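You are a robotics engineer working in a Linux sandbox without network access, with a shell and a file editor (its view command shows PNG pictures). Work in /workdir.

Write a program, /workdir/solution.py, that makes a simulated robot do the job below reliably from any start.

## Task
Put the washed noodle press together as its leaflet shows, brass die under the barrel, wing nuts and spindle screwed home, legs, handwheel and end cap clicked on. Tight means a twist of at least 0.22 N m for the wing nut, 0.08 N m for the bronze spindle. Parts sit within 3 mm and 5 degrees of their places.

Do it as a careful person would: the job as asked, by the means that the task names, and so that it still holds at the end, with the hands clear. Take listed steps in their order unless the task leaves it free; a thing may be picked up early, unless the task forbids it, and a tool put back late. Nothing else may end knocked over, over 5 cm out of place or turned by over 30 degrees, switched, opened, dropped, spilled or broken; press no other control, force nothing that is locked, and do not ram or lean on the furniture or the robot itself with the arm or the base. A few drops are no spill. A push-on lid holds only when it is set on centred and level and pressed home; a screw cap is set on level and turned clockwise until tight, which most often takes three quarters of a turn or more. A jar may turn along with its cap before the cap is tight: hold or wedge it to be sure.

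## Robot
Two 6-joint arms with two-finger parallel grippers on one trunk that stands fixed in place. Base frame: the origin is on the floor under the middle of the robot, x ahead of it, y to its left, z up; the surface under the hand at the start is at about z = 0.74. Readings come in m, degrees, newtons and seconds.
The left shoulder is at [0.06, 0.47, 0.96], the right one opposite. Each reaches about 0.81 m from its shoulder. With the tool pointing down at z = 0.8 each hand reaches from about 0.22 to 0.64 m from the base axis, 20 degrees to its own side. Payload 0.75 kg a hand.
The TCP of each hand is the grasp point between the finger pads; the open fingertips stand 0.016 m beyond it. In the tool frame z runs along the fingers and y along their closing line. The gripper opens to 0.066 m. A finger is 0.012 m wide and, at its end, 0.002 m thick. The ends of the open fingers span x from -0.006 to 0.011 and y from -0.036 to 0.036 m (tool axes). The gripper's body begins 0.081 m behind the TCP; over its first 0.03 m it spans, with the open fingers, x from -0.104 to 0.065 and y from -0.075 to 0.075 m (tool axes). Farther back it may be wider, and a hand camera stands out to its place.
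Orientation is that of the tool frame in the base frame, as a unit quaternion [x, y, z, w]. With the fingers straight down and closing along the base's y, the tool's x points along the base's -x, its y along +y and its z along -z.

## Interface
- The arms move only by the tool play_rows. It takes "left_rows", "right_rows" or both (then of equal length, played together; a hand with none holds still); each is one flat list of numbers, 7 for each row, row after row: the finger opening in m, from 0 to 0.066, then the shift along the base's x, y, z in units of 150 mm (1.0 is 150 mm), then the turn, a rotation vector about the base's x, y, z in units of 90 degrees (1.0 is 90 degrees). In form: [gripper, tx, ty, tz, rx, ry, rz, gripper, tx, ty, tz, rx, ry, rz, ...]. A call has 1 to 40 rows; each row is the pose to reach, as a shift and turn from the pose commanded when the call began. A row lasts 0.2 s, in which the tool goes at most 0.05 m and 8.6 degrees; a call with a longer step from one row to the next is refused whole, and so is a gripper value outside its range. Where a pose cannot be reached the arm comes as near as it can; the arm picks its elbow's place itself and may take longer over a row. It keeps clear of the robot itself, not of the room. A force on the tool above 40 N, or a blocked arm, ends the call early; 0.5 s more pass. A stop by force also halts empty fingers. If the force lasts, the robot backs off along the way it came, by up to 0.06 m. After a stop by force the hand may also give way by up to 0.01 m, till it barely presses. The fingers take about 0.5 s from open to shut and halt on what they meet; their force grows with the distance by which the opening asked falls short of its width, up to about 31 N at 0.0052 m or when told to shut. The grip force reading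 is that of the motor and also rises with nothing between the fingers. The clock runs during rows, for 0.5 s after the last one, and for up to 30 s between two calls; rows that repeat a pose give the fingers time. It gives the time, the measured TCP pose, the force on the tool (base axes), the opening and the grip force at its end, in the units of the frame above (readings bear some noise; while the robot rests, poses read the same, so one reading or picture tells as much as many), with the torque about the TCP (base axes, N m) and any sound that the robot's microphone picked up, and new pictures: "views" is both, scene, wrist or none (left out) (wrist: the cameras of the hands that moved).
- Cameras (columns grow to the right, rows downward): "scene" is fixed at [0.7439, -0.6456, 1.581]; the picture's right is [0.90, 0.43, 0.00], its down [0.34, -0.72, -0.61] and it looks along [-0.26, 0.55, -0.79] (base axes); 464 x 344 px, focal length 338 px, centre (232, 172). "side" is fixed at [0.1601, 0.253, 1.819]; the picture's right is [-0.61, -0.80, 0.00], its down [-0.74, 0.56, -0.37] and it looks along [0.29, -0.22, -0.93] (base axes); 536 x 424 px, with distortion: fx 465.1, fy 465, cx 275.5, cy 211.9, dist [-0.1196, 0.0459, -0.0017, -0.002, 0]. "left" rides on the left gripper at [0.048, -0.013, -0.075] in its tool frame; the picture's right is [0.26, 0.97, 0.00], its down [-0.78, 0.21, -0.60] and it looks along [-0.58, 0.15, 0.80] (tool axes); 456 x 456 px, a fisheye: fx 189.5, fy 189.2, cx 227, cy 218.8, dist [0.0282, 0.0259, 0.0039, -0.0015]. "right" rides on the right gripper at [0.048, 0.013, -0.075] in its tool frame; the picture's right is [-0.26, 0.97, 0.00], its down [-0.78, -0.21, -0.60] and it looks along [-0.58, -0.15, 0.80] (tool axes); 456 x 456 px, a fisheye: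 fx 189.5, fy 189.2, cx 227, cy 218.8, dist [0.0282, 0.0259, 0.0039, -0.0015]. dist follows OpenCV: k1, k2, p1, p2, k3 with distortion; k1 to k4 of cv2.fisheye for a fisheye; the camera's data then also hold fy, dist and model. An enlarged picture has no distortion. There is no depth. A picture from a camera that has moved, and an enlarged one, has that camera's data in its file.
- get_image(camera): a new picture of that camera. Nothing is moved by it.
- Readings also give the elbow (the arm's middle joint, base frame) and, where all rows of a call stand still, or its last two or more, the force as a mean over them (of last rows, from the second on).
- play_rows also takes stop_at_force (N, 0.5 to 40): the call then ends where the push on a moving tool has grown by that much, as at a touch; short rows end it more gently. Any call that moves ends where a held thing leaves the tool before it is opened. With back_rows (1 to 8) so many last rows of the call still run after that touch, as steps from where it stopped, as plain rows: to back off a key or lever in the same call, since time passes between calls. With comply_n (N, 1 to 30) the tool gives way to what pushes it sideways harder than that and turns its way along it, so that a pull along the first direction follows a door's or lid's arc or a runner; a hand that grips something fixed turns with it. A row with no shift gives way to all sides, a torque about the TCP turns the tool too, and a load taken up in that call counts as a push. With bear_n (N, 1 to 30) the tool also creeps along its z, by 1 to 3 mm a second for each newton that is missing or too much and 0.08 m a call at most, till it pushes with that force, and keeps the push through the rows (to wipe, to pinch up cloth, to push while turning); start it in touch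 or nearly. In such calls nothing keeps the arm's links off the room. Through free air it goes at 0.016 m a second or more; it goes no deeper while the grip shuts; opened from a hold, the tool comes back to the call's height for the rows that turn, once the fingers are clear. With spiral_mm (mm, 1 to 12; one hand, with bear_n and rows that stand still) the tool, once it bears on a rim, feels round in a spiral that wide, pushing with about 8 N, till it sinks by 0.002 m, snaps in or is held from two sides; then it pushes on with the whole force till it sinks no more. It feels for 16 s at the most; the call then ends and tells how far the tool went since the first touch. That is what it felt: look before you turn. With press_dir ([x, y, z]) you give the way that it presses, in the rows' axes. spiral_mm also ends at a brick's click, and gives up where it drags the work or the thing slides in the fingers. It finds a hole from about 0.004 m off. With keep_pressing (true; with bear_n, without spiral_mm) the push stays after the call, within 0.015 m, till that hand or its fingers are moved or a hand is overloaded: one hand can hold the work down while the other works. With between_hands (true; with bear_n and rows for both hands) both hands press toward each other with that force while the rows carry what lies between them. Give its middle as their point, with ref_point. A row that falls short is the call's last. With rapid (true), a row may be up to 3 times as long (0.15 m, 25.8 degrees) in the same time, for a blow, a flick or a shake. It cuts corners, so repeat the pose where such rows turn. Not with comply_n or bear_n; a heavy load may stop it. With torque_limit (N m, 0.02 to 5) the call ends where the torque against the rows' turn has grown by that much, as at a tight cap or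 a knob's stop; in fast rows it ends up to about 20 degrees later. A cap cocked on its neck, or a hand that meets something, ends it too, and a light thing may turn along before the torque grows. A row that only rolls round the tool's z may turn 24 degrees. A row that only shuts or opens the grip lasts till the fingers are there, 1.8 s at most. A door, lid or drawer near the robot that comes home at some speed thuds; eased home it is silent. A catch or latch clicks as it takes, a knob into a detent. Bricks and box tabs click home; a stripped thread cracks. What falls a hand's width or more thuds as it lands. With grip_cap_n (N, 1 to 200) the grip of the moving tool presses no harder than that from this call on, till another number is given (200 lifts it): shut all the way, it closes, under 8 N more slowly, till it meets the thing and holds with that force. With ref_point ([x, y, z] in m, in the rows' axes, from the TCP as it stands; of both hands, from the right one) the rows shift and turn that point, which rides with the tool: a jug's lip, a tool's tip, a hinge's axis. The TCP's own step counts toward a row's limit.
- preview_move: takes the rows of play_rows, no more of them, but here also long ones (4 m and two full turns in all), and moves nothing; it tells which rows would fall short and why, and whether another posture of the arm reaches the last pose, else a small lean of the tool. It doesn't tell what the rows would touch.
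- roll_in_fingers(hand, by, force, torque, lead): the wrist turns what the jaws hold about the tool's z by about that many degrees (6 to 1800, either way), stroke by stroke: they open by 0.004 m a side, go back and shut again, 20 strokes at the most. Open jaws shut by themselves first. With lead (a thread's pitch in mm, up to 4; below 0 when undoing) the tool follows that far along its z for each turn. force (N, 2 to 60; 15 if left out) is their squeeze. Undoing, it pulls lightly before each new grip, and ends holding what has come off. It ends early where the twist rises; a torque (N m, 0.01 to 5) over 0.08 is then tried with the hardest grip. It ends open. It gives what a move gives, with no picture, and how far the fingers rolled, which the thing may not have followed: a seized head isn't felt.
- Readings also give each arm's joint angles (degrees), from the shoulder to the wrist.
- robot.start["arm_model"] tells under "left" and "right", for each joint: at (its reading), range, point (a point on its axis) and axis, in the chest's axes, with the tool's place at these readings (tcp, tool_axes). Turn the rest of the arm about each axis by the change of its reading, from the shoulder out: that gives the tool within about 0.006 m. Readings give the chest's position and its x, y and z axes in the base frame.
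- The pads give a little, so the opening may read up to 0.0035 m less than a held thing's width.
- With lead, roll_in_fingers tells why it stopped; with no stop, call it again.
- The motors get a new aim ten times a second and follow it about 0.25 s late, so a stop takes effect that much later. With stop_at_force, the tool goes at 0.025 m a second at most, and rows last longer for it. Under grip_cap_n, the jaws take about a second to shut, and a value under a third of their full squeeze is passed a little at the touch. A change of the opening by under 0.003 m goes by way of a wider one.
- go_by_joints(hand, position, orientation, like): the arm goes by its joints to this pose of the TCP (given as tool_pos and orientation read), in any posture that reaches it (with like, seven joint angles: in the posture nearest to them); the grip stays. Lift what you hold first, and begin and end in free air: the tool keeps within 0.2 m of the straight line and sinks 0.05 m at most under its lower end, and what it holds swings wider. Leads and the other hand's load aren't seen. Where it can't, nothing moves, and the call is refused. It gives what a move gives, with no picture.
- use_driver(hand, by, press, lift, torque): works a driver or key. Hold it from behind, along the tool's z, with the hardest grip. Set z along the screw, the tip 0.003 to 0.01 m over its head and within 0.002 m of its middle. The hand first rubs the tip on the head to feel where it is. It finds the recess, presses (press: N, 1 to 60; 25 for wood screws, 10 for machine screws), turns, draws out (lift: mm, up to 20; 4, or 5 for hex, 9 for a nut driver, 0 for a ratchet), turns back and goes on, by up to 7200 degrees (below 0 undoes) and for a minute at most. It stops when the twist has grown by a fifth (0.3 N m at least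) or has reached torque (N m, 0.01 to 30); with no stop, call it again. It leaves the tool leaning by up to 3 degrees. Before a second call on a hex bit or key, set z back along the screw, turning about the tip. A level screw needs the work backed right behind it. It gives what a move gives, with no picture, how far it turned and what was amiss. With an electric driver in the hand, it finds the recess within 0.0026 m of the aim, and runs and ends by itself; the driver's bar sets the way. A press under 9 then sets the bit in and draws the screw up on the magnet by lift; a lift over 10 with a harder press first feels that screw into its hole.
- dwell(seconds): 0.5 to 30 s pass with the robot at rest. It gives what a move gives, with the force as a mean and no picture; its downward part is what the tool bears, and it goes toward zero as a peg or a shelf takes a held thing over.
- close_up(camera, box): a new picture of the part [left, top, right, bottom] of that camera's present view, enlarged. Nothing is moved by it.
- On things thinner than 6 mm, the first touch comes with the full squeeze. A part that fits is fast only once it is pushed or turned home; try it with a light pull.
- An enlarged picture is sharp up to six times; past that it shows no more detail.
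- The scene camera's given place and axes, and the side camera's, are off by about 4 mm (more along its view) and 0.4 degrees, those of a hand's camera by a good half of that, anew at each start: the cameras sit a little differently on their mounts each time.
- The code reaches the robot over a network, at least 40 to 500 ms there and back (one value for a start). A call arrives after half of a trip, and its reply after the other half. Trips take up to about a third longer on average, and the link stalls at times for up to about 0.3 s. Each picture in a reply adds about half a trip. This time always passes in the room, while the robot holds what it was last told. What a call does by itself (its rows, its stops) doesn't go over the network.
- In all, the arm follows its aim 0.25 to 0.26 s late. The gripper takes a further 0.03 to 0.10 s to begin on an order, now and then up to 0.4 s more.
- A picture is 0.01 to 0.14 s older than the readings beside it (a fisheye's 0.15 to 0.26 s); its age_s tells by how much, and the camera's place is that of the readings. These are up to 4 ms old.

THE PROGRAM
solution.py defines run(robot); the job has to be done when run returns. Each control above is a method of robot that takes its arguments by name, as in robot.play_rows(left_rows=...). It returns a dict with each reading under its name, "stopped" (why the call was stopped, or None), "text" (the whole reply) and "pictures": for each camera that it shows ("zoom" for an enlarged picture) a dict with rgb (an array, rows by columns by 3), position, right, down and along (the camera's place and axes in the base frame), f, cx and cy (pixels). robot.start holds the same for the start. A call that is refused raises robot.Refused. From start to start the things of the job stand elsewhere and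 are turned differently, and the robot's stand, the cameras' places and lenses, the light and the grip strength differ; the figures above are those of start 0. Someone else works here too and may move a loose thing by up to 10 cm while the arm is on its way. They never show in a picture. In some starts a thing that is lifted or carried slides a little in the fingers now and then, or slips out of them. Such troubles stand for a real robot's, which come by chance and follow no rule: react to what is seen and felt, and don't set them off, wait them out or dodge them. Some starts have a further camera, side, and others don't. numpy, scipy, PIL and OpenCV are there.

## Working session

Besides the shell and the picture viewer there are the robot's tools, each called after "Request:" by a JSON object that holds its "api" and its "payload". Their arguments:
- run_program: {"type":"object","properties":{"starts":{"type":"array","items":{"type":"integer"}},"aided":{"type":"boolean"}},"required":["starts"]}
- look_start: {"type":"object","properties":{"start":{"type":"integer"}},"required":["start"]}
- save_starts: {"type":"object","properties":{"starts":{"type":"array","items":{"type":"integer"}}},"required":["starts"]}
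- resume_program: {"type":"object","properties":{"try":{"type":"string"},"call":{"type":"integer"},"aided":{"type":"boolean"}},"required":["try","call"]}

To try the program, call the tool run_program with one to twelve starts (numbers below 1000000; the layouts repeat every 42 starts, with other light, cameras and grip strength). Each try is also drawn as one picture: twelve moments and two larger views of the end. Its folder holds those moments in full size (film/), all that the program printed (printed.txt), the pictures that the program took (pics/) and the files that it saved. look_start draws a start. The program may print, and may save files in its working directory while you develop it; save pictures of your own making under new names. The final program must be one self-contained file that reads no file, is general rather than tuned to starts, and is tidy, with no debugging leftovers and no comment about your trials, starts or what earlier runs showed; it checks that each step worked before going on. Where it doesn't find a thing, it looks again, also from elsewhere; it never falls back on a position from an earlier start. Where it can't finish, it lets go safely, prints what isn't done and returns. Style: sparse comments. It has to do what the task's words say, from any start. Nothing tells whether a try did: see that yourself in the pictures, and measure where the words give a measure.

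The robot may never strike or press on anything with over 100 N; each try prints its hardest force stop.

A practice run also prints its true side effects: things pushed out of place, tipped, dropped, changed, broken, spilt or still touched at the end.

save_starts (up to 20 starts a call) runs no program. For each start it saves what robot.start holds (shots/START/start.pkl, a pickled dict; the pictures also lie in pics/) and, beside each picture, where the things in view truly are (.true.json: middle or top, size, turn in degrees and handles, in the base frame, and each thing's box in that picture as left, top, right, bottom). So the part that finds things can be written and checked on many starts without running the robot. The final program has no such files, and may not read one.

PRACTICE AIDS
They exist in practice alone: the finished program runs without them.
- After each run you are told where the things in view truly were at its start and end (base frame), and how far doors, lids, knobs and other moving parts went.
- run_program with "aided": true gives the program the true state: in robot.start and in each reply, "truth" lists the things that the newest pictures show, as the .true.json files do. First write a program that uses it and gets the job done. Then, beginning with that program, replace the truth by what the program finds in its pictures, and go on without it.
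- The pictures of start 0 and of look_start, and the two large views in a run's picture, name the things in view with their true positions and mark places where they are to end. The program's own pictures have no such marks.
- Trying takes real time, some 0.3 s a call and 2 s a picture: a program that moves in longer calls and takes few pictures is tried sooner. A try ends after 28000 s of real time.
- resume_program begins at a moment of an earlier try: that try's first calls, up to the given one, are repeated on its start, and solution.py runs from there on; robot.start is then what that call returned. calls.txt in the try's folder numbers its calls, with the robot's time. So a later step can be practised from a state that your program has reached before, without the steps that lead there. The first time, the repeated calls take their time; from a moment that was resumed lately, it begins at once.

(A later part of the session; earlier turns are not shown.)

```bash
cd /workdir; cat src/f_plan.py
```

```text
# ---------------------------------------------------------------- room to move

FAR = 0.03
LEAST_ROOM, LEAST_MARGIN = 3 * MM, 3 * MM
CLUTTER_HEIGHT = 0.05


class Thing:
    """A thing with its pose: in the room, or in the hand while it is held."""

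    def __init__(self, kind, pose, shape=None):
        self.kind, self.pose, self.shape = kind, pose, shape or kind.shape
        self.name, self.faintest = (kind.name, kind.faintest) if kind else ("", 0.0)
        self.fitted, self.quality, self.refuted = False, 0.0, []

    @property
    def body(self):
        return self.shape, self.pose


class Scene:
    """The known things, and a map of where anything else stands."""

    def __init__(self):
        self.things, self.daring = [], 0.0
        self.apart = np.full(Sheet.SIZE, 1.0, np.float32)
        self.height = np.full(Sheet.SIZE, CLUTTER_HEIGHT, np.float32)
        self.bare = np.zeros(Sheet.SIZE, np.float32)

    def named(self, name):
        return [t for t in self.things if t.name == name]

    @contextlib.contextmanager
    def changed(self, added=(), gone=()):
        before = self.things
        self.things = [t for t in before if t not in gone and t not in added] + list(added)
        try:
            yield
        finally:
            self.things = before

    def covers(self, but=None):
        return [(t.shape, t.pose, -0.12 * MM) for t in self.things if t is not but]

    @staticmethod
    def footprint(thing):
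        P = Sheet.places() + UP * (thing.pose[2, 3] + 4 * MM)
        near = np.linalg.norm(P - thing.pose[:3, 3], axis=-1) < 2 * thing.shape.radius + FAR
        near[near] = thing.shape.distance(apply(inv(thing.pose), P[near])) < 0.016
        return near

    def add_found(self, thing):
        """Adds a thing that may have been taken for clutter."""
        self.things.append(thing)
        self.apart = cv2.distanceTransform(((self.apart > 0) | self.footprint(thing)).astype(np.uint8), cv2.DIST_L2, 3) * MM

    def map_clutter(self, sheets):
        seen = np.any([s.weight > 0 for s in sheets], 0)
        bench = np.any([(s.weight > 0) & (paint_match(s.tones.astype(np.float32), "bench") > 0.4) for s in sheets], 0)
        x, y, _ = np.moveaxis(Sheet.places(), -1, 0)
        own = np.any([self.footprint(thing) for thing in self.things], 0)
        odd = cv2.morphologyEx((seen & ~bench & ~own).astype(np.uint8), cv2.MORPH_OPEN, np.ones((5, 5)))
        known = cv2.morphologyEx((seen | own).astype(np.uint8), cv2.MORPH_CLOSE, np.ones((41, 41)))
        self.bare = cv2.distanceTransform(known * (1 - odd), cv2.DIST_L2, 3) * MM
        odd = cv2.morphologyEx(odd * (x > WORK_AREA[0, 0] + 0.01), cv2.MORPH_CLOSE, np.ones((13, 13)))
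        depth = cv2.distanceTransform(odd, cv2.DIST_L2, 3) * MM
        odd[(y < -0.3) & (x < 0.66) & (depth < 0.025)] = 0
        self.apart = cv2.distanceTransform(1 - odd, cv2.DIST_L2, 3) * MM
        self.height = np.clip(1.8 * depth * ((x > 0.62) & (np.abs(y) < 0.33)), CLUTTER_HEIGHT, 0.25)

    def lookup(self, table, P):
        at = np.clip(((P[..., :2] - Sheet.CORNER) / MM).astype(int), 0, np.array(Sheet.SIZE) - 1)
        return table[at[..., 0], at[..., 1]]

    def distances(self, P, target=None, bonus=0.0):
        """How far points lie from everything, up to FAR; from the middle of the target, bonus is added."""
        z = P[:, 2] - BENCH
        d = np.minimum(z, FAR)
        d = np.minimum(d, np.maximum(P[:, 0] - 0.19, z - 0.11))
        low = np.nonzero((z < CLUTTER_HEIGHT + FAR) | (P[:, 0] > 0.62))[0]
        above = z[low] - self.lookup(self.height, P[low])
        d[low] = np.minimum(d[low], np.hypot(self.lookup(self.apart, P[low]), np.maximum(above, 0)))
        x, y = P[:, 0].copy(), P[:, 1].copy()
        for thing in self.things:
            centre, span = apply(thing.pose, thing.shape.middle), np.abs(thing.pose[:3, :3]) @ (thing.shape.high - thing.shape.middle) + FAR
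            near = np.nonzero((z < centre[2] + span[2] - BENCH) & (np.abs(x - centre[0]) < span[0]) & (np.abs(y - centre[1]) < span[1]))[0]
            if len(near):
                local = apply(inv(thing.pose), P[near])
                spared = bonus[near % len(bonus)] * (np.hypot(*local[:, :2].T) < 0.043) if thing is target else 0
                d[near] = np.minimum(d[near], thing.shape.distance(local) + spared)
        return d

    def room(self, arm, poses, width, load=None, target=None, close=True):
        """The least room round the hand, forearm and load (shape, pose in the hand) at each tool pose."""
        poses = np.asarray(poses).reshape(-1, 4, 4)
        if len(poses) > 100:
            return np.concatenate([self.room(arm, part, width, load, target, close) for part in np.array_split(poses, len(poses) // 50)])
        P, allowed, pads = hand_skin(arm.hand, width)
        if load:
            P = np.vstack([P, apply(load[1], load[0].hull)])
        P = np.concatenate([P @ np.swapaxes(poses[:, :3, :3], 1, 2) + poses[:, None, :3, 3], arm.forearm(poses)], 1)
        allowed, bonus = (np.pad(a * close, (0, P.shape[1] - len(a))) for a in (allowed, pads * 7 * MM))
        d = self.distances(P.reshape(-1, 3), target, bonus).reshape(P.shape[:2])
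        return np.where(d > -0.7 * MM, d + allowed + self.daring, d).min(1, initial=FAR)


def route(scene, arm, goal):
    """Joint angles, one set to a row, that take the arm clear of everything to the true pose goal."""
    start, width, load = arm.true_of(arm.read), max(arm.opening, arm.width), arm.held and arm.held.body
    poses = [start, goal]
    for end in (start, goal):
        inward = unit((arm.shoulder - end[:3, 3]) * [1, 1, 0])
        backward = unit(-end[:3, 2] * [1, 1, 0] + 0.05 * inward)
        moves = [UP * up + inward * back for up, back in ((0.04, 0), (0.1, 0), (0.07, 0.05), (0.16, 0.04), (0.1, 0.13), (0.22, 0.13))]
        moves += [-0.05 * end[:3, 2], -0.11 * end[:3, 2], 0.06 * backward + 0.015 * UP, 0.11 * backward + 0.04 * UP]
        poses += [shifted(end, d) for d in moves]
        poses += [frame(arm.shoulder - inward * out + UP * up, tool_turn(np.arctan2(-inward[1], -inward[0]), 25 * DEG))
                  for out, up in ((0.4, 0.05), (0.42, 0.16))]
    poses = np.array(poses)
    poses = poses[(arm.margin(poses) > 0) | (np.arange(len(poses)) < 2)]
    nodes = arm.true_joints(poses)
    nodes[0], nodes[1] = arm.angles, arm.joints(arm.read_of(goal))
    ends = scene.room(arm, poses[:2], width, load, close=False)
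    offsets = [gap(arm.rough_pose(nodes[k]), poses[k]) for k in (0, 1)]
    scale = np.array([0.55, 0.55, 0.4, 0.2, 0.22, 0.17])

    def length(a, b):
        return norm((nodes[a] - nodes[b]) * scale)

    def leg(a, b):
        count = int(length(a, b) / 0.012) + 2
        qs = nodes[a] + np.linspace(0, 1, count)[:, None] * (nodes[b] - nodes[a])
        away = np.linalg.norm((qs[:, None] - nodes[:2]) * scale, axis=-1)
        tools = arm.rough_pose(qs)
        tools[:, :3, 3] += np.exp(-away / 0.08) @ np.array(offsets)[:, :3]
        room = scene.room(arm, tools, width, load, close=False)
        needed = np.minimum(0.026, (np.minimum(ends, 0.012) - 2.5 * MM + 0.16 * np.maximum(away - 0.04, 0)).min(1))
        too_heavy = nodes[b, 1] < nodes[a, 1] - 0.2 * DEG and arm.overload(qs, arm.held).max() > OVERTAXED
        return qs, room, float((room - needed).min()) - too_heavy

    for slack in (0, 4 * MM, 9 * MM):
        queue, done = [(length(0, 1), 0.0, [0], [])], set()
        while queue:
            _, cost, path, legs = heapq.heappop(queue)
            if path[-1] in done:
                continue
            if len(path) > 1:
                qs, room, spare = leg(*path[-2:])
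                if spare < -slack:
                    continue
                legs = legs + [(qs, room)]
            if path[-1] == 1:
                return paced(legs, scale)
            done.add(path[-1])
            for n in set(range(len(nodes))) - done:
                total = cost + length(path[-1], n) + 0.02
                heapq.heappush(queue, (total + length(n, 1), total, path + [n], legs))
    raise Stuck(f"the {arm.hand} arm has no clear way")


def paced(legs, scale):
    """Rows along the legs: slow where room is short, at corners and at both ends."""
    rows = []
    for qs, room in legs:
        total = norm((qs[-1] - qs[0]) * scale) + 1e-6
        room = cv2.erode(room.astype(np.float32), np.ones((5, 1))).ravel()
        gone = 0.0
        while gone < total:
            pace = np.interp(np.interp(gone / total, np.linspace(0, 1, len(room)), room), [0.008, FAR], [0.007, 0.034])
            gone = min(total, gone + min(pace, 0.008 + 0.7 * gone, 0.003 + 0.45 * (total - gone)))
            rows.append(qs[0] + (qs[-1] - qs[0]) * gone / total)
    return rows


# ---------------------------------------------------------------- grasps

class Grasp:
    """The tool's pose in a part's frame, the part's width there, and the squeeze."""

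    def __init__(self, pose, width, force, cost, play=22):
        self.pose, self.width, self.force, self.cost = pose, width * MM, force, cost
        self.opening = min(OPEN, self.width + play * MM)
        self.release = min(OPEN, self.width + 10 * MM)


# Height of the lowest fingertip corner, depth of the part's axis on the pads, width (all mm) and squeeze (N).
PINCHES = {"leg": (32, 2, 22, 200), "table": (9.5, 10, 50.3, 200), "seal": (0, 11, 58.7, 9), "barrel": (40, 3, 58.3, 200),
           "piston": (60, 8, 18, 200), "lid": (7.5, 9, 58.3, 200), "yoke": (2, 8, 36, 200), "wing nut": (1.5, 10, 18, 200),
           "spindle": (33, 8, 29.7, 200), "handwheel": (10.7, 10, 27.9, 200), "end cap": (2, 9, 22, 200),
           "brass die": (10.5, 10, 44, 200), "black die": (8.5, 10, 44, 200), "white die": (8.5, 10, 44, 200)}


# Height of the face that the fingertips press on to click a part home, and their opening (mm).
TAMPS = {"leg": (60.1, 14), "handwheel": (17.2, 16), "end cap": (19.7, 4)}


def pinch(tip, depth, tilt, azimuth=0.0, x=0.0):
    R = tool_turn(azimuth, tilt)
    z = tip + (16 - depth) * np.cos(tilt) + 4.5 * abs(np.sin(tilt))
    return frame((np.array([x, 0, z]) - R @ [2.5, 0, depth]) * MM, R)


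@functools.cache
def grasps_for(name):
    grasps = []
    for degrees in range(-20, 66, 5):
        tilt, cost = degrees * DEG, ((degrees - 22) / 25) ** 2
        if name == "dish":
            for side in (-1, 1):
                wall = frame((0, side * 35.5 * MM, 13 * MM), about(0, -side * 19 * DEG))
                grasps.append(Grasp(wall @ pinch(0, 9, tilt), 3, 200, cost, 17))
            continue
        tip, depth, width, force = PINCHES[name]
        if name == "table":
            past_posts = (80, 90, 100) if degrees > 30 else (20, 30, 40, 50, 130, 140, 150, 160) if degrees < 20 else ()
            grasps += [Grasp(pinch(tip, depth, tilt, a * DEG), width, force, cost) for a in past_posts]
        elif name == "yoke":
            for x, higher in itertools.product((0, -12, -24, -34, -46, -58), (0, 3, 6) if degrees > 45 else (0,)):
                grasps.append(Grasp(pinch(tip + higher, depth, tilt, 0, x), width, force, cost + (x / 12) ** 2 + higher, 30))
        else:
            grasps.append(Grasp(pinch(tip, depth, tilt), width, force, cost))
            if name == "barrel":
                grasps.append(Grasp(pinch(52, 8, tilt), width, force, cost + 0.5))
            if name == "wing nut":
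                grasps += [Grasp(pinch(tip, depth, tilt, a * DEG), width, force, cost + 1) for a in (-22, 22)]
                grasps.append(Grasp(pinch(4, 9, tilt, np.pi / 2), 37.6, 15, cost + 10, 18))
    return grasps


def holds_for(name):
    """Ways to pull a large part over the bench: where along it the hand is, how far it may turn the part, and the grasps."""
    if name == "table":
        ways = itertools.product((45, 75), range(0, 51, 10), range(0, 360, 20))
        by_post = [Grasp(pinch(tip, 4, tilt * DEG, a * DEG, POST_X), 12.9, 200, 5 + tip / 50) for tip, tilt, a in ways]
        return [(0.0, 6 * DEG, grasps_for(name)), (POST_X * MM, 0.0, by_post)]
    ways = itertools.product((-20, 0, 20), range(30, 56, 5), range(30, 151, 15))
    on_top = [Grasp(pinch(19, 16, tilt * DEG, a * DEG, x), 16 / abs(np.cos(a * DEG)) if abs(a - 90) > 20 else 44, 0, (x / 10) ** 2 + tilt / 30 + ((a - 90) / 25) ** 2, 0)
              for x, tilt, a in ways]
    return [(0.0, 5 * DEG, on_top)]


def turns_of(period, skews=(0.0,)):
    """The turns of a part that a grasp may go by, with their costs."""
    turns = np.arange(0, 2 * np.pi - 1e-6, period or 10 * DEG)
    return (turns[:, None] + skews).ravel(), np.tile((np.array(skews) / (9 * DEG)) ** 2, len(turns))


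def rate(scene, arm, grasps, place, turns, target=None, rise=0.0, lifted=None):
    """For each grasp the least cost of working at the part's pose place, and the part's pose turned to suit."""
    turned = place @ np.array([flat(0, 0, 0, a) for a in turns[0]])
    tools = turned[None] @ np.array([g.pose for g in grasps])[:, None]
    raised = tools.copy()
    raised[..., 2, 3] += rise
    margin = np.minimum(arm.margin(tools), arm.margin(raised)) + scene.daring
    q = arm.true_joints(tools)
    costs = (np.maximum(0.045 - margin, 0) / 0.02) ** 2 + (q[..., 3] / 1.1) ** 2 + (q[..., 5] / 2.0) ** 2 + 0.03 / np.maximum(margin, 1e-4) + turns[1]
    overload = arm.overload(q, lifted)
    costs += (np.maximum(overload + 0.7, 0) / 0.2) ** 2
    costs[(margin < LEAST_MARGIN) | (overload > 0)] = np.inf
    widths = np.array([g.opening if target else g.release for g in grasps])
    for width in set(widths):
        test = np.isfinite(costs) & (widths == width)[:, None]
        if test.any():
            room = np.minimum(scene.room(arm, tools[test], width, target=target), scene.room(arm, (tools[test] + raised[test]) / 2, width, target=target))
            costs[test] += np.where(room < LEAST_ROOM, np.inf, (np.maximum(0.016 - room, 0) / 0.005) ** 2 + 0.01 / np.maximum(room - 2 * MM, 1e-4))
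    return costs.min(1), turned[costs.argmin(1)]


def rate_takes(scene, arms, thing):
    """Each arm's rates for taking a thing. A yoke may be gripped askew, as it then swings flat to the pads."""
    skews = [0.0]
    with scene.changed([thing]):
        for side in (-1, 1) if thing.name == "yoke" and thing.pose[2, 3] < BENCH + 0.01 else ():
            skews += itertools.takewhile(lambda a: fits(scene, thing, spin(thing.pose, a), 5 * MM), side * DEG * np.array([10, 20, 30]))
        return [rate(scene, arm, grasps_for(thing.name), thing.pose, turns_of(thing.kind.period, skews), thing, 0.03, thing) for arm in arms]


def rate_puts(scene, arms, seat):
    return [rate(scene, arm, grasps_for(seat.name), seat.pose, turns_of(seat.period), None, seat.rise) for arm in arms]


def standoff(scene, arm, aim, width, target):
    """The shift from a grasp to a pose in free air along a straight way, and the least room on that way."""
    back, lengths, choices = -aim[:3, 2], np.arange(0.005, 0.16, 0.005), []
    for k, way in enumerate(unit([UP, UP + back, back, back * [1, 1, 0] + 0.4 * UP])):
        poses = np.array([shifted(aim, way * d) for d in lengths])
        tight = np.minimum.accumulate(scene.room(arm, poses, width, target=target))
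        loose = scene.room(arm, poses, width, close=False)
        merit = 2 * np.minimum(tight, 0.011) + np.minimum(loose, 0.015) - 0.05 * lengths - 0.0004 * k
        barred = (lengths < 0.03) | (arm.margin(poses) + scene.daring < 0)
        best = (merit - barred).argmax()
        choices.append((merit[best] - barred[best], way * lengths[best], min(tight[best], loose[best]) - barred[best]))
    return max(choices, key=lambda c: c[0])[1:]


def free_height(scene, arm, heights):
    """The first of these rises of the hand at which it and its load are clear of everything, or the last within reach."""
    poses = np.array([shifted(arm.true_of(arm.read), h * UP) for h in heights])
    poses = poses[:max(1, np.minimum.accumulate(arm.margin(poses) > -2 * MM).sum())]
    clear = scene.room(arm, poses, arm.width, arm.held.body, close=False) > 8 * MM
    return heights[clear.argmax() if clear.any() else len(poses) - 1]


def fits(scene, thing, T, room):
    """Whether the thing would stand free on the bench at T."""
    foot = apply(T, thing.shape.hull[thing.shape.hull[:, 2] < 0.02] * [1, 1, 0] + UP * 6 * MM)
    lows = [other.shape.distance(apply(inv(other.pose), foot)).min() for other in scene.things if other is not thing]
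    return min(lows) > room and scene.lookup(scene.bare, foot).min() > room - 3 * MM


def rests_for(scene, thing):
    """Free places on the bench that both arms reach, roomiest first."""
    P = grid(np.arange(0.3, 0.62, 0.01), np.arange(-0.3, 0.4, 0.01), BENCH).reshape(-1, 3)
    room = scene.lookup(scene.bare, P)
    for other in scene.things:
        for z in (4 * MM, 12 * MM):
            room = np.minimum(room, other.shape.distance(apply(inv(other.pose), P + UP * z)))
    room, large = room - min(thing.shape.high[:2]), thing.kind.large
    merit, rests = np.minimum(room, 0.016 if large else 0.06) - 0.15 * np.hypot(P[:, 0] - 0.33, P[:, 1]), []
    merit[room < 0.011] = -np.inf
    while len(rests) < (6 if large else 10) and np.isfinite(merit.max()):
        place = P[merit.argmax()]
        turned = [flat(*place, a) for a in (np.arange(0, np.pi, 20 * DEG) if thing.kind.period else [0])]
        turned = [T for T in turned if not large or fits(scene, thing, T, 0.011)]
        rests += [turned] * bool(turned)
        merit[np.linalg.norm(P - place, axis=1) < (0.04 if turned else 0.005)] = -np.inf
    return sum(rests, [])


# ---------------------------------------------------------------- plans

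HOVER = 9 * MM
DETOUR = 7.0


class Seat:
    """Where a part goes: its pose, the heights above it (mm) where it meets an opening, and the part that takes it up."""

    def __init__(self, name, pose, entries=(), host=None, click=False, clear=0.0, force=0, any_way_round=False):
        self.name, self.pose, self.entries, self.host = name, pose, [e * MM for e in entries], host
        self.period = 0.0 if any_way_round else KINDS[name].period
        self.click, self.force = click, 11 if click else force
        self.clear = max([clear * MM] + self.entries)
        self.rise = self.clear + HOVER
        self.meant, self.part = None, None


class Plan:
    """One arm takes a thing, turned as source, with a grasp and carries or drags it to goal: its seat or a rest."""

    def __init__(self, cost=np.inf, thing=None, arm=None, grasp=None, source=None, goal=None):
        self.cost, self.thing, self.arm, self.grasp, self.source, self.goal = cost, thing, arm, grasp, source, goal
        self.resting = self.dragging = False
        self.gripped, self.taken, self.tries = 0.0, None, 0


def cheapest(plans):
    return min(plans, key=lambda p: p.cost, default=Plan())


def way_cost(scene, plan, there, turned, width):
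    """The cost of the open hand's way to or from a thing."""
    with scene.changed([there]):
        room = standoff(scene, plan.arm, turned @ plan.grasp.pose, width, there)[1]
    return np.inf if room < 2 * MM else (max(0.007 - room, 0) / 0.002) ** 2


def best_plan(scene, arms, thing, takes, puts):
    """The cheapest carry in which the open hand also has a way to the thing and away from it."""
    grasps, best = grasps_for(thing.name), Plan()
    plans = [Plan(cost + grasp.cost, thing, arm, grasp, source, goal) for arm, (take, sources), (put, goals) in zip(arms, takes, puts)
             for cost, grasp, source, goal in zip(take + put, grasps, sources, goals)]
    for plan in sorted(plans, key=lambda p: p.cost)[:12]:
        if plan.cost < best.cost:
            plan.cost += way_cost(scene, plan, thing, plan.source, plan.grasp.opening)
            plan.cost += way_cost(scene, plan, Thing(thing.kind, plan.goal), plan.goal, plan.grasp.release)
            best = cheapest([best, plan])
    return best


def ease(scene, arms, thing):
    """The cost of lifting a thing and setting it down again."""
    takes = rate_takes(scene, arms, thing)
    with scene.changed(gone=[thing]):
        return best_plan(scene, arms, thing, takes, takes).cost


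def drags_for(scene, arm, thing):
    """Straight pulls over free bench, each with the cheapest hold that has reach and room all the way."""
    for (x, most_turn, holds), source in itertools.product(holds_for(thing.name), (thing.pose, spin(thing.pose, np.pi))):
        with scene.changed([thing]):
            costs = rate(scene, arm, holds, source, turns_of(2 * np.pi), thing)[0] + [hold.cost for hold in holds]
        plans = [Plan(costs[k], thing, arm, holds[k], source) for k in np.argsort(costs)[:8] if np.isfinite(costs[k])]
        for plan in plans:
            plan.cost += way_cost(scene, plan, thing, source, plan.grasp.opening)
        plans = sorted((p for p in plans if np.isfinite(p.cost)), key=lambda p: p.cost)[:4]
        pivot = apply(source, [x, 0, 0])
        back = unit((arm.shoulder - pivot) * [1, 1, 0])
        for swing, turn in itertools.product(np.linspace(-0.7, 0.7, 5), np.unique(np.linspace(-1, 1, 5) * most_turn)):
            left = plans
            for step in range(1, 19 if plans else 0):
                goal = nudged(source, np.r_[rot(UP * swing) @ back * 0.01 * step, UP * turn * step], pivot)
                if not fits(scene, thing, goal, min(step, 4) * 2 * MM):
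                    break
                left = list(itertools.dropwhile(lambda p: not passable(scene, p, goal), left))
                if not left:
                    break
                if step in (4, 7, 10, 14, 18):
                    drag = copy.copy(left[0])
                    drag.goal, drag.dragging, drag.cost = goal, True, drag.cost + 0.1 * step + abs(turn) * step
                    yield drag


def passable(scene, plan, T):
    tool = T @ plan.grasp.pose
    return plan.arm.margin(tool) + scene.daring > 0 and scene.room(plan.arm, tool, plan.grasp.opening)[0] > 4 * MM


def least(*rates):
    """The least sum of these rates that one arm gets with one grasp."""
    return min(sum(costs for costs, _ in own).min() for own in zip(*rates))


def by_rest(scene, arms, thing, takes, puts, plan):
    """A carry to a rest on the way to the seat, if that beats the plan. It counts on further rests if there is no other way."""
    def stop_at(rest, onward):
        first = best_plan(scene, arms, thing, takes, downs(rest))
        first.cost, first.resting = first.cost + DETOUR + onward, True
        return first

    downs = functools.cache(lambda rest: rate_puts(scene, arms, Seat(rest.name, rest.pose)))
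    ups = {rest: rate_takes(scene, arms, rest) for rest in (Thing(thing.kind, T) for T in rests_for(scene, thing))}
    onward = {}
    for rest in sorted(ups, key=lambda rest: least(ups[rest], puts)):
        if least(takes) + least(ups[rest], puts) + DETOUR + 1 < plan.cost:
            onward[rest] = best_plan(scene, arms, rest, ups[rest], puts).cost
            plan = cheapest([plan, stop_at(rest, onward[rest])])
    if np.isfinite(plan.cost) or not onward:
        return plan
    for _ in range(2):
        later = {rest: min(least(up, downs(last)) + DETOUR + cost for last, cost in onward.items()) for rest, up in ups.items()}
        onward = {rest: min(cost, onward.get(rest, np.inf)) for rest, cost in later.items()}
    return cheapest(stop_at(rest, cost) for rest, cost in onward.items() if np.isfinite(cost))


def by_drag(scene, arms, thing, takes, puts, plan):
    """A pull toward the robot, if that beats the plan. What is hard to lift is pulled nearer even with no carry in view."""
    floor = least(puts)
    for drag in sorted((drag for arm in arms for drag in drags_for(scene, arm, thing)), key=lambda drag: drag.cost):
        drag.cost += DETOUR
        if drag.cost + floor > plan.cost:
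            break
        stand_in, onward = Thing(thing.kind, drag.goal), np.inf
        there = rate_takes(scene, arms, stand_in)
        if least(takes) > 2 * DETOUR:
            onward = floor + min(2 * least(there) + 4 * DETOUR, 100 * (1 + norm(drag.goal[:3, 3] - drag.arm.shoulder)))
        if drag.cost + least(there, puts) < plan.cost:
            onward = min(onward, best_plan(scene, arms, stand_in, there, puts).cost)
        drag.cost += onward
        plan = cheapest([plan, drag])
    return plan


def plan_move(scene, arms, thing, seat):
    """The plan that takes the thing to its seat; or, where that is much better, first to another place on the bench."""
    takes = rate_takes(scene, arms, thing)
    with scene.changed(gone=[thing]):
        puts = rate_puts(scene, arms, seat)
        plan = best_plan(scene, arms, thing, takes, puts)
        floor = min((put + [g.cost for g in grasps_for(thing.name)]).min() for put, _ in puts)
        if plan.cost > least(takes) + floor + DETOUR + 2:
            plan = by_rest(scene, arms, thing, takes, puts, plan)
        if thing.kind.large and thing.pose[2, 3] < BENCH + 0.01 and plan.cost > floor + 3 * DETOUR:
            plan = by_drag(scene, arms, thing, takes, puts, plan)
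    return plan


def plan_tamp(scene, arms, thing):
    height, opening = TAMPS[thing.name]
    holds = [Grasp(pinch(height + 2, 16, tilt * DEG, 0, 4), opening, 0, tilt / 15, 0) for tilt in range(10, 61, 5)]
    return cheapest(Plan(cost + hold.cost, thing, arm, hold, source) for arm in arms
                    for hold, cost, source in zip(holds, *rate(scene, arm, holds, thing.pose, turns_of(0), thing)))


def replan(scene, plan, seat):
    """Suits a carry to how the thing has come to lie in the hand; turns to a rest if the seat is out of reach or refuses."""
    arm, held, grasp = plan.arm, plan.thing, copy.copy(plan.grasp)
    grasp.pose, options = inv(held.pose), []
    places = [] if plan.resting else [(seat, 200.0 * (plan.tries > 1))]
    for place, extra in places + [(Seat(held.name, T), 100.0) for T in rests_for(scene, held)]:
        costs, goals = rate(scene, arm, [grasp], place.pose, turns_of(place.period), None, place.rise)
        options.append((costs[0] + extra, goals[0], place is not seat))
    if plan.source[2, 3] < BENCH + 0.015:
        back = plan.source @ inv(plan.taken) @ held.pose
        options.append((150.0, shifted(back, UP * max(0.0, plan.source[2, 3] - apply(back, held.shape.hull)[:, 2].min())), True))
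    options = [option for option in options if np.isfinite(option[0])]
    if not options:
        raise Stuck(f"there is no place to set the {held.name} down")
    _, plan.goal, plan.resting = min(options, key=lambda option: option[0])
```

```bash
cd /workdir; cat src/d_arm.py
```

```text
# ---------------------------------------------------------------- arms

OPEN = 0.066
JOINT_ZEROS = np.array([0, -78.795, -11.19, 0, -0.04, 0])
FRICTION = np.array([0.13, 1.15, 0.42, 0.1, 0.14, 0.1]) * DEG
SAG = np.array([0, 0.2, 0.09, 0.65, 0.65, 0]) * DEG
GIVE = np.array([0.37, 0.2, 0.1, 0.6, 0.65, 4.5]) * DEG
JOINT_LIMITS = np.array([[-170, -170, 3, -170, -100, -174], [170, -9.1, 165, 170, 125, 174]]) * DEG
STILL = np.array([0.015, 0.015, 0.03, 0.04, 0.03, 0.04]) * DEG
OFFSET_SPREAD = np.array([1.3, 1.3, 1.3, 3, 3, 2.5]) * DEG
LINK_WEIGHTS = (7.84, 6.86, 1.96, 6.86)
MOST_LIFT, OVERTAXED = 12.35, 0.3


class Setback(Exception):
    """A step did not go as planned."""


class Stopped(Setback):
    """A move ended early."""


class Missing(Setback):
    """A part is not found anywhere."""


class Stuck(Setback):
    """No move is found that has reach and room."""


def jacobian_at(shoulder, q):
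    T, points, axes = forward(shoulder, q)
    return T, np.r_[np.cross(axes, T[:3, 3] - points).T, axes.T]


def weight_torques(shoulder, q, carried=0.0):
    """What each joint bears of the arm's weight and a carried one, for any array of joint angles."""
    T, P, A = forward(shoulder, q)
    centres = [(P[1] + P[2]) / 2, (P[2] + P[3]) / 2, P[4], P[5] + 0.08 * T[..., :3, 2], T[..., :3, 3]]
    loads = list(zip((*LINK_WEIGHTS, carried), centres, (2, 3, 4, 6, 6)))
    return np.array([sum(w * (np.cross(UP, c - P[j]) * A[j]).sum(-1) for w, c, k in loads if k > j) for j in range(6)])


class Misreading:
    """Learns how the true tool pose differs from the read one: joint offsets plus a part that varies with posture."""

    def __init__(self, shoulder):
        self.shoulder, self.samples, self.solved = shoulder, [], None

    def rigid_part(self):
        """The joints' offsets and the shoulder's shift."""
        if self.solved is None:
            return np.zeros(6), np.zeros(3)
        x = self.solved[1].T @ self.solved[3]
        return x[:6] * OFFSET_SPREAD, x[6:9] * 7 * MM

    def features(self, q):
        T, J = jacobian_at(self.shoulder, q)
        slide = np.r_[np.eye(3), np.zeros((3, 3))]
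        return np.hstack([J * OFFSET_SPREAD, slide * 7 * MM, slide @ T[:3, :3] * 2 * MM])

    def kernel(self, qa, Fa, qb, Fb):
        apart = (((qa[:, None] - qb[None]) / [0.3, 0.35, 0.5, 0.6, 0.6, 1.0]) ** 2).sum(-1)
        local = np.diag([2.2 * MM] * 3 + [0.55 * DEG] * 3) ** 2
        return Fa @ Fb.T + np.kron(0.85 * np.exp(-0.5 * apart) + 0.15 * np.exp(-8 * apart), local)

    def add(self, q, error, cov):
        noise = cov + np.diag([0.35 * MM] * 3 + [0.1 * DEG] * 3) ** 2
        self.samples = [s for s in self.samples if np.abs(s[0] - q).max() > 0.05][-45:] + [(q, self.features(q), error, noise)]
        qs, F = np.array([s[0] for s in self.samples]), np.vstack([s[1] for s in self.samples])
        K = self.kernel(qs, F, qs, F)
        for i, s in enumerate(self.samples):
            K[6 * i:6 * i + 6, 6 * i:6 * i + 6] += s[3]
        K = np.linalg.inv(K)
        self.solved = qs, F, K, K @ np.concatenate([s[2] for s in self.samples])

    def predict(self, q):
        F = self.features(q)
        cov = self.kernel(q[None], F, q[None], F)
        if self.solved is None:
            return np.zeros(6), cov
        qs, Fs, K, weights = self.solved
        cross = self.kernel(q[None], F, qs, Fs)
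        return cross @ weights, cov - cross @ K @ cross.T


class Arm:
    """One arm. Its moves are aimed at read poses, and lead each joint by the lag that its friction causes."""

    def __init__(self, link, hand):
        self.link, self.hand = link, hand
        start = link.last
        self.shoulder = np.array(start["arm_model"][hand]["point"][1]) + np.round(start["chest position"], 3)
        self.signs = np.array([-1, 1, 1, -1, 1, -1]) if hand == "left" else np.ones(6)
        self.misreading = Misreading(self.shoulder)
        self.command = self.reported
        self.opening = OPEN
        self.learned = np.zeros((2, 6))
        self.held, self.load, self.strength = None, 0.0, MOST_LIFT
        self.eye = start["pictures"][hand]
        self.mount = self.find_mount()

    def reading(self, name):
        return self.link.last[f"{self.hand}_{name}"]

    @property
    def reported(self):
        return frame(self.reading("tool_pos"), Rotation.from_quat(self.reading("orientation")).as_matrix())

    @property
    def angles(self):
        """The joint angles that agree best with the angles and the pose as read."""
        q = (np.delete(self.reading("joint angles"), 2) * self.signs + JOINT_ZEROS) * DEG
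        T, J = jacobian_at(self.shoulder, q)
        weights = 1 / np.array([0.12 * MM] * 3 + [0.09 * DEG] * 3)
        J = J * weights[:, None]
        return q + np.linalg.solve(J.T @ J + np.eye(6) / (0.03 * DEG) ** 2, J.T @ (gap(T, self.reported) * weights))

    @property
    def read(self):
        return self.pose_at(self.angles)

    @property
    def width(self):
        return float(self.reading("gripper_width"))

    @property
    def twist(self):
        """The torque about the fingers' own axis, where the arm has least friction."""
        return float(np.dot(self.reading("moment"), self.reported[:3, 2]))

    def joints(self, T):
        return joints_for(self.shoulder, T)

    def pose_at(self, q):
        return forward(self.shoulder, q)[0]

    def true_of(self, T):
        return nudged(T, self.misreading.predict(self.joints(T))[0])

    def read_of(self, T):
        guess = T
        for _ in range(3):
            guess = nudged(T, -self.misreading.predict(self.joints(guess))[0])
        return guess

    def true_joints(self, T):
        """The joint readings, roughly, for any array of true tool poses."""
        offsets, shift = self.misreading.rigid_part()
        return joints_for(self.shoulder + shift, T) - offsets

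    def rough_pose(self, q):
        offsets, shift = self.misreading.rigid_part()
        return forward(self.shoulder + shift, q + offsets)[0]

    def margin(self, T):
        return reach_margin(self.true_joints(T))

    def forearm(self, T):
        """Points under and beside the forearm for an array of tool poses."""
        _, points, axes = forward(self.shoulder, self.joints(T))
        below = np.cross(axes[2], axes[3])
        ring = np.stack([below, axes[2], -axes[2], unit(below + axes[2]), unit(below - axes[2])], 1) * 0.038
        return np.concatenate([(points[3] - axes[3] * back)[:, None] + ring for back in np.arange(0, 0.2, 0.025)], 1)

    def overload(self, q, thing):
        """By how many N m a thing is too heavy for the shoulder to raise it. It can still be held and lowered."""
        return weight_torques(self.shoulder, q, thing.kind.weight if thing else 0.0)[1] - self.strength

    @property
    def overtaxed(self):
        return self.overload(self.angles, self.held) > OVERTAXED

    def lags(self, q):
        """Command minus joint angle while each joint runs down (row 0) or up (row 1)."""
        load = weight_torques(self.shoulder, q, self.load)
        friction = FRICTION + np.eye(6)[1] * 0.12 * DEG * (load[1] - 7)
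        return np.array([-friction, friction]) - load * SAG + self.learned

    def give(self, q, force):
        """How far the joints yield when the tool exerts a force (and torque)."""
        return jacobian_at(self.shoulder, q)[1][:len(force)].T @ force * GIVE

    def resync(self):
        """Makes the commanded pose known again, and holds the arm where it is."""
        q = self.angles
        T = self.pose_at(np.clip(q + self.lags(q).mean(0), *JOINT_LIMITS))
        self.command = self.read
        self.link.call("go_by_joints", hand=self.hand, position=T[:3, 3].tolist(), like=list(self.reading("joint angles")),
                       orientation=Rotation.from_matrix(T[:3, :3]).as_quat().tolist())
        self.command = T

    def play(self, poses, openings=None, **options):
        """Plays commanded poses, with further rows between any that lie too far apart."""
        openings = [self.opening] * len(poses) if openings is None else openings
        steps, last = [], self.command
        for T, opening in zip(poses, openings):
            d = gap(last, T)
            count = int(max(norm(d[:3]) / 0.047, norm(d[3:]) / (8.2 * DEG))) + 1
            steps += [(nudged(last, d * (k + 1) / count), opening) for k in range(count)]
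            last = T
        while steps:
            rows = []
            for T, opening in steps[:40]:
                d = gap(self.command, T)
                if norm(d[3:]) > 170 * DEG:
                    break
                rows += [float(opening), *(d[:3] / 0.15).tolist(), *(d[3:] / (90 * DEG)).tolist()]
            (T, self.opening), steps = steps[len(rows) // 7 - 1], steps[len(rows) // 7:]
            reply = self.link.call("play_rows", **{f"{self.hand}_rows": rows}, **options)
            self.command = T
            if reply["stopped"] or "out of reach" in reply["text"]:
                self.resync()
                raise Stopped(f"the {self.hand} arm was stopped ({reply['stopped'] or 'out of reach'})")
        return reply

    def follow(self, path, learn=True, force=(0, 0, 0), **options):
        """Runs through joint angles, one set to a row, after a row that takes up the friction; bears with force."""
        q = self.angles
        lead, ways, poses = self.joints(self.command) - q - self.give(q, force), np.zeros(6), []
        for target in path:
            if target[1] < q[1] and not np.any(force) and self.overload(target, self.held) > OVERTAXED:
                target = np.where(np.arange(6) == 1, q, target)
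            (low, high), give = self.lags(target), self.give(target, force)
            moves = np.abs(target - q) > STILL
            ways = np.where(moves, np.sign(target - q), ways)
            before, lead = lead, np.where(ways > 0, high, np.where(ways < 0, low, lead))
            if not poses and np.abs(lead - before)[1:3].max() > 0.5 * DEG:
                poses.append(self.pose_at(q + give + before + 0.85 * (lead - before)))
            q = np.where(moves, target, q)
            poses.append(self.pose_at(np.clip(target + give + lead, *JOINT_LIMITS)))
        reply = self.play(poses, **options)
        if learn:
            miss = np.clip(target - self.angles, -0.5 * FRICTION, 0.5 * FRICTION)
            for j in np.nonzero(ways)[0]:
                self.learned[int(ways[j] > 0), j] += miss[j] * (0.6 if j == 1 else 0.3)
        return reply

    def line(self, *poses, pace=5 * MM, **options):
        """Goes straight to one read pose after the other, slowing toward each."""
        start, path = self.read, []
        for T in poses:
            d = gap(start, T)
            count = int(max(norm(d[:3]), norm(d[3:]) * 0.15) / pace) + 2
            path += [self.joints(nudged(start, d * (1 - (1 - k / count) ** 2))) for k in range(1, count + 1)]
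            start = T
        return self.follow(path, **options)

    def lift(self, height):
        """Lifts what the fingers hold, and corrects its weight by how far the arm falls short."""
        aim, self.load = shifted(self.read, height * UP), self.held.kind.weight
        self.line(aim, learn=False)
        q = self.angles
        sink = (jacobian_at(self.shoulder, q)[1] @ self.give(q, UP))[2]
        self.load = max(0.0, self.load + float(np.clip(0.45 * (aim[2, 3] - self.read[2, 3]) / sink, -2, 2)))

    def push(self, q, forces, **options):
        """Leans on what the hand touches at joint angles q with one force (and torque) after the other."""
        low, high = self.lags(q)
        poses = []
        for force in forces:
            give = self.give(q, force)
            command = q + give + (low + high) / 2 + np.clip(2 * give, (low - high) / 2, (high - low) / 2)
            poses.append(self.pose_at(np.clip(command, *JOINT_LIMITS)))
        return self.play(poses, **options)

    def grip(self, *openings, force=200):
        self.play([self.command] * (len(openings) + 1), openings + openings[-1:], grip_cap_n=force)

    def views(self, *balls, whole=False):
        """The hand camera's pictures of (centre, radius) balls, placed where the hand is believed, and that pose."""
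        self.link.call("dwell", seconds=0.6)
        lens, tool = View(self.eye), self.true_of(self.read)
        lens.pose = tool @ self.mount
        views = [self.link.enlarged(self.hand, lens, *ball) for ball in balls]
        if whole:
            views.append(View(self.link.call("get_image", camera=self.hand)["pictures"][self.hand]))
        tool = self.true_of(self.read)
        for view in views:
            view.pose, view.blockers = tool @ self.mount, hand_bodies(tool, self.width + 2 * MM, 1.5 * MM)
        return views, tool

    def find_mount(self):
        """Places the camera on the hand by the outlines of the open fingers."""
        view = View(self.eye)
        view.pose = inv(self.reported) @ view.given
        outline = Shape()
        for side in (-1, 1):
            for a, b in FINGER_OUTLINE:
                ends = (np.array([a, b]) + [0, self.width / MM / 2, 0]) * [1, side, 1]
                outline.line(*ends, count=int(norm(ends[1] - ends[0]) / 2) + 1)

        def edges_at(pose):
            view.pose = pose
            return [Edges(view, outline.points, outline.tangents)]

        fit = fit_pose(view.pose, spread_of([2, 2, 3], 0.25), view.eye, edges_at, -1, rounds=4)
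        return fit.pose


class Link:
    """The robot and its latest readings."""

    def __init__(self, robot):
        self.robot, self.last, self.sounds = robot, dict(robot.start), []

    def call(self, name, **arguments):
        try:
            reply = getattr(self.robot, name)(**arguments)
        except self.robot.Refused as refusal:
            raise Setback(f"{name} was refused: {refusal}") from None
        self.last.update(reply)
        for line in reply["text"].splitlines():
            if line.startswith("heard"):
                self.sounds += re.findall("snap|pop|crack|thud", line)
        DEV.call(name, arguments, reply)  # dev
        return reply

    def enlarged(self, camera, view, centre, radius):
        """An enlarged picture that holds the ball round centre."""
        ray = unit(centre - view.eye)
        side = unit(np.cross(ray, view.pose[:3, 1]))
        ring = [np.cos(a) * side + np.sin(a) * np.cross(ray, side) for a in np.arange(8) * np.pi / 4]
        uv = view.project(centre + radius * np.array(ring))
        low, high = np.clip(uv.min(0), 0, view.size - 20), np.clip(uv.max(0), 20, view.size)
        box = [int(v) for v in np.r_[low, np.maximum(high, low + 20)]]
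        return View(self.call("close_up", camera=camera, box=box)["pictures"]["zoom"])
```

```bash
cd /workdir; for d in runs/03[3-6]_*; do echo "== $d"; awk '/STEP 14/{f=1} /SWING/{if(f){exit}} f' $d/log.txt | grep -E "PLAN|lowered|inside|seen at|seek|TROUBLE|inspect" | cut -c1-130; done 2>/dev/null | head -150; cat dev/s27.py
```

```text
== runs/033_start8
== runs/034_start10
937 1676s PLAN spindle right 5.02 seat tilt 45.00 [0.350 -0.382] [0.550 0.003]
962 1723s lowered -1.50 [1.0 0.1 -0.0 -0.1 -0.1 -0.1]
962 1723s inside -0.03 False
965 1724s seen at [0.7 0.1 -0.2 -0.1 -0.3 -0.2]
970 1730s inspect spindle 0.77 71 [0.3 0.3 -0.6 -0.1 1.0 0.0]
== runs/034_start11
486 944s PLAN wing nut right 9.32 seat tilt 50.00 [0.502 -0.344] [0.515 0.056]
509 1005s lowered -1.50 [0.2 0.9 0.3 0.3 -0.4 0.2]
510 1006s lowered -1.50 [0.3 1.1 0.2 0.0 -0.4 0.1]
510 1006s inside 0.20 False
513 1008s seen at [0.8 2.0 0.4 0.7 -1.5 -0.6]
518 1015s inspect wing nut 0.47 141 [-0.5 0.6 0.4 2.1 -0.6 -2.5]
== runs/034_start13
== runs/034_start14
1180 2649s PLAN spindle right 6.96 seat tilt 55.00 [0.486 -0.338] [0.619 -0.021]
1205 2706s lowered -1.50 [0.3 0.4 0.3 0.1 -0.6 0.2]
1205 2706s inside 0.25 False
1208 2708s seen at [0.3 0.2 0.0 -0.4 -0.0 0.1]
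1213 2716s inspect spindle 0.79 80 [-0.3 -1.1 1.0 -0.6 0.3 -0.0]
== runs/034_start16
1442 2686s PLAN spindle right 11.44 rest tilt 20.00 [0.632 -0.229] [0.450 -0.020]
1466 2732s lowered -1.50 [0.3 1.5 1.4 0.3 -0.0 0.1]
1466 2732s inside 1.41 False
1468 2736s PLAN spindle left 2.11 seat tilt 20.00 [0.450 -0.020] [0.529 0.142]
1493 2784s lowered -1.50 [0.4 -0.9 -1.2 0.1 -0.4 -0.1]
1493 2784s inside -1.16 False
1496 2785s seen at [0.0 -0.4 -0.8 0.7 0.5 -0.1]
1501 2791s inspect spindle 0.74 121 [-0.2 -0.3 -0.7 0.3 0.7 -0.0]
== runs/034_start18
== runs/034_start2
== runs/034_start4
928 1642s PLAN spindle right 3.62 seat tilt 35.00 [0.320 -0.078] [0.494 -0.011]
952 1680s lowered -1.50 [0.5 0.7 -1.1 0.3 -0.1 0.0]
952 1680s inside -1.06 False
955 1681s seen at [0.3 1.4 -0.3 -0.4 0.0 0.0]
960 1687s inspect spindle 0.75 61 [0.3 1.9 -1.5 0.4 0.9 -0.0]
== runs/034_start6
1054 1793s PLAN spindle right 4.37 seat tilt 40.00 [0.404 -0.454] [0.525 -0.013]
1078 1836s lowered -1.50 [1.3 1.0 -0.3 0.3 -0.2 -0.1]
1078 1836s inside -0.25 False
1081 1837s seen at [0.4 -0.1 -0.4 -0.3 0.3 -0.0]
1086 1843s inspect spindle 0.79 72 [0.4 1.3 -1.0 1.0 0.9 -0.0]
== runs/034_start7
1130 1954s PLAN spindle right 5.29 seat tilt 45.00 [0.335 -0.377] [0.517 0.023]
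1159 2006s lowered -1.50 [0.8 0.7 -0.6 0.4 -0.4 0.2]
1159 2006s inside -0.59 False
1162 2007s seen at [0.6 0.5 -0.5 -0.2 0.0 0.2]
1167 2013s inspect spindle 0.78 116 [0.1 0.3 -0.6 -0.2 0.3 0.0]
== runs/034_start8
987 2067s PLAN spindle right 7.29 seat tilt 50.00 [0.602 -0.119] [0.536 0.054]
1017 2127s lowered -1.50 [0.7 -0.4 0.3 -0.1 -0.2 -0.1]
1017 2127s inside 0.25 False
1020 2128s seen at [1.1 0.7 -0.4 -0.1 -0.1 -0.4]
1025 2136s inspect spindle 0.80 81 [1.0 0.7 -1.0 -0.5 0.7 -0.0]
== runs/034_start9
1218 2752s PLAN spindle right 3.87 seat tilt 35.00 [0.400 -0.455] [0.559 -0.081]
1241 2804s lowered -1.50 [0.8 0.1 -0.7 0.3 -0.3 0.1]
1241 2804s inside -0.70 False
1244 2805s seen at [-0.3 -0.2 -0.4 -0.4 0.3 0.2]
1249 2814s inspect spindle 0.78 113 [-0.7 -0.2 -0.5 -0.5 0.8 0.0]
== runs/035_start13
1004 1847s PLAN spindle right 3.67 seat tilt 30.00 [0.386 -0.264] [0.524 -0.057]
1027 1884s lowered -1.50 [-0.2 0.2 -0.0 0.2 -0.1 -0.1]
1027 1884s inside -0.05 False
1030 1886s seen at [0.7 -0.3 -0.6 -0.3 -0.2 -0.4]
1035 1891s inspect spindle 0.76 115 [0.2 -0.7 -1.0 -0.5 0.7 -0.0]
== runs/035_start18
934 1585s PLAN spindle right 4.14 seat tilt 40.00 [0.394 -0.170] [0.484 0.033]
958 1629s lowered -1.50 [0.7 0.7 -0.5 0.2 -0.4 0.2]
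958 1629s inside -0.48 False
961 1630s seen at [0.6 -0.2 -0.1 -0.6 0.1 0.2]
966 1636s inspect spindle 0.76 125 [0.6 -0.2 -0.6 -0.7 0.5 0.0]
== runs/035_start2
1069 2168s PLAN spindle right 5.78 seat tilt 50.00 [0.341 -0.197] [0.558 0.026]
1094 2221s lowered -1.50 [-0.4 1.2 4.4 0.3 -0.2 0.0]
1094 2221s inside 4.35 False
1097 2223s seen at [-0.2 1.4 4.2 0.1 -0.1 -0.1]
1097 2223s TROUBLE Setback('it did not go in') put<set_down<advance<complete
1110 2240s lowered -1.50 [-0.1 0.6 0.7 0.4 -0.4 0.2]
1110 2240s inside 0.70 False
1113 2242s seen at [0.7 -0.5 0.0 -0.4 -0.2 -0.0]
1118 2249s inspect spindle 0.77 125 [0.4 -0.2 -0.1 -0.6 0.2 -0.0]
== runs/036_start0
995 1974s PLAN spindle right 5.46 seat tilt 45.00 [0.322 -0.288] [0.533 0.013]
1017 2022s lowered -1.50 [0.7 0.5 -0.2 0.3 -0.3 0.2]
1018 2024s lowered -1.50 [0.6 0.5 0.1 0.2 -0.3 -0.1]
1018 2024s inside 0.06 False
1021 2025s seen at [1.0 0.3 -0.5 -0.6 0.1 -0.2]
1026 2032s inspect spindle 0.81 71 [1.0 0.5 -0.5 -0.4 0.6 -0.0]
== runs/036_start1
886 1557s PLAN spindle right 5.30 seat tilt 50.00 [0.444 -0.388] [0.520 0.039]
912 1606s lowered -1.50 [0.6 0.2 0.8 0.2 -0.1 -0.1]
913 1607s lowered -1.50 [1.1 0.4 -0.1 0.7 -0.3 -0.1]
913 1607s inside -0.10 False
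916 1608s seen at [0.9 0.5 -0.3 -0.1 0.3 0.0]
921 1613s inspect spindle 0.75 73 [0.3 0.1 -0.6 -0.8 1.0 -0.0]
== runs/036_start12
1003 1753s PLAN spindle right 4.60 seat tilt 45.00 [0.426 -0.284] [0.523 0.002]
1028 1797s lowered -1.50 [-0.1 0.2 0.6 0.1 -0.2 0.1]
1029 1798s lowered -1.50 [0.2 0.2 0.4 0.3 -0.2 -0.0]
1029 1798s inside 0.41 False
1032 1799s seen at [0.3 0.3 0.1 -0.1 -0.0 -0.3]
1037 1805s inspect spindle 0.81 125 [0.2 0.2 -0.0 -0.3 0.4 -0.0]
== runs/036_start15
989 1876s PLAN spindle right 7.79 seat tilt 55.00 [0.336 -0.228] [0.498 0.110]
1014 1925s lowered -1.50 [0.6 -0.1 0.2 0.4 0.2 -0.1]
1015 1926s lowered -1.50 [1.2 -0.2 -0.1 0.6 0.0 -0.2]
1015 1926s inside -0.06 False
1018 1927s seen at [0.9 1.0 -0.4 -0.4 0.3 -0.2]
1023 1932s inspect spindle 0.78 95 [0.4 0.9 -0.5 -0.7 0.6 -0.0]
== runs/036_start17
938 1745s PLAN spindle right 4.75 seat tilt 40.00 [0.308 -0.409] [0.522 -0.008]
962 1790s lowered -1.50 [0.2 1.0 -0.2 0.4 -0.0 0.2]
963 1790s lowered -1.50 [0.3 1.1 -0.3 0.5 -0.1 -0.1]
963 1790s inside -0.27 False
966 1792s seen at [0.5 1.1 -0.4 -0.3 0.3 -0.3]
971 1798s inspect spindle 0.79 70 [-0.3 1.2 -0.8 0.2 1.4 0.0]
== runs/036_start19
940 1696s PLAN spindle left 1.99 seat tilt 25.00 [0.382 -0.081] [0.506 0.124]
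962 1731s lowered -1.50 [0.3 -0.2 -0.2 -0.3 -0.0 0.1]
963 1732s lowered -1.50 [0.3 -0.4 -0.3 -0.3 -0.1 -0.0]
963 1732s inside -0.28 False
966 1733s seen at [-0.5 0.2 -0.2 0.3 0.4 -0.0]
971 1740s inspect spindle 0.73 120 [0.5 0.2 -0.7 0.1 0.4 0.0]
== runs/036_start20
974 1752s PLAN spindle right 4.53 seat tilt 40.00 [0.512 -0.163] [0.528 0.003]
997 1785s lowered -1.50 [0.9 0.5 -0.3 0.2 -0.5 0.0]
998 1786s lowered -1.50 [0.7 0.1 -0.1 0.1 -0.3 0.4]
998 1786s inside -0.06 False
1001 1788s seen at [-0.0 -0.2 -0.3 -0.5 0.2 0.3]
1006 1793s inspect spindle 0.73 120 [-0.3 -0.3 -0.5 -0.6 0.4 -0.0]
== runs/036_start21
877 1587s PLAN spindle right 5.43 seat tilt 50.00 [0.384 -0.166] [0.525 0.045]
900 1632s lowered -1.50 [0.4 0.9 0.1 0.2 -0.1 -0.2]
901 1633s lowered -1.50 [0.2 0.8 0.2 0.2 -0.1 -0.1]
901 1633s inside 0.15 False
904 1634s seen at [0.2 0.8 0.1 0.0 -0.1 -0.2]
909 1640s inspect spindle 0.79 119 [0.2 -0.0 -0.2 -0.4 0.3 0.0]
== runs/036_start22
1256 2678s PLAN spindle right 12.24 seat tilt 60.00 [0.674 -0.148] [0.559 0.098]
1280 2728s lowered -1.50 [0.7 1.0 0.1 0.7 -0.2 -0.2]
1281 2730s lowered -1.50 [0.3 0.4 0.5 0.6 -0.2 -0.3]
1281 2730s inside 0.45 False
1284 2731s seen at [0.3 1.1 0.4 -0.2 0.1 -0.4]
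1289 2738s inspect spindle 0.74 120 [0.4 1.2 -0.1 -0.3 0.2 -0.0]
== runs/036_start23
945 1851s PLAN spindle right 3.64 seat tilt 25.00 [0.305 -0.361] [0.487 -0.079]
969 1898s lowered -1.50 [0.5 0.6 -0.5 0.1 -0.2 0.1]
from s23 import *
import functools
def held_views(name,runs,step):
    out=[]
    for run in runs:
        p=f'/workdir/runs/{run}/state_{step}.pkl'
        if not os.path.exists(p): continue
        job,_,c0,_=load_state(p)
        if job.todo[0].name!=name: continue
        L=[w for w in log(run) if int(w[0])>=c0]; got=0
        for i,w in enumerate(L):
            if w[2]=='PLAN': hand=[x for x in w if x in HANDS][0]; arm=[a for a in job.arms if a.hand==hand][0]; tilt=float(w[w.index('tilt')+1])*DEG
            if w[2]=='width': wd=float(w[3])*MM
            if w[2] in('SWING',) or w[2]=='===' and int(w[4])>step: break
            if w[2] in('hover','seen'):
                n=int(w[0]); v=View(pic(run,n-1)); v.pose=arm.mount.copy(); v.blockers=hand_bodies(np.eye(4),wd+2*MM,1.5*MM)
                tip,depth=PINCHES[name][:2]; out.append((run,n,v,inv(pinch(tip,depth,tilt))))
    return out
if __name__=='__main__':
    runs=sorted(os.path.basename(d) for d in glob.glob('/workdir/runs/03[4-6]_start*'))
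    it=held_views('spindle',runs,14); print(len(it))
    sh=SHAPES['spindle']; ims=[]
    for run,n,v,T in it:
        if run not in('036_start3','036_start1','036_start19'): continue
        ray=unit(apply(T,sh.middle)-v.eye); res=[]
        for d in(-4,-2,0,2,4):
            f=fit_body([v],sh,shifted(T,ray*d*MM),spread_of([1,.4,1],[.5,1.5,.5]),most=50); res.append((f.quality,(apply(f.pose,sh.middle)-apply(T,sh.middle))@ray/MM,f))
        print(run,n,' '.join(f'{q:.2f}@{x:.1f}' for q,x,_ in res)); f=max(res,key=lambda r:r[0])[2]
        im=draw(v,[(sh,f.pose)],2.5); uv=v.project(v.visible_edges(sh,f.pose)[0])*2.5; c=(uv.min(0)+uv.max(0))/2; h=int((uv.max(0)-uv.min(0)).max()/2+25)
        ims.append(cv2.rotate(cv2.getRectSubPix(im,(2*h,2*h),tuple(float(a) for a in c)),cv2.ROTATE_180))
    mont(ims[1:9:3]+ims[2:9:3],3,560)
```

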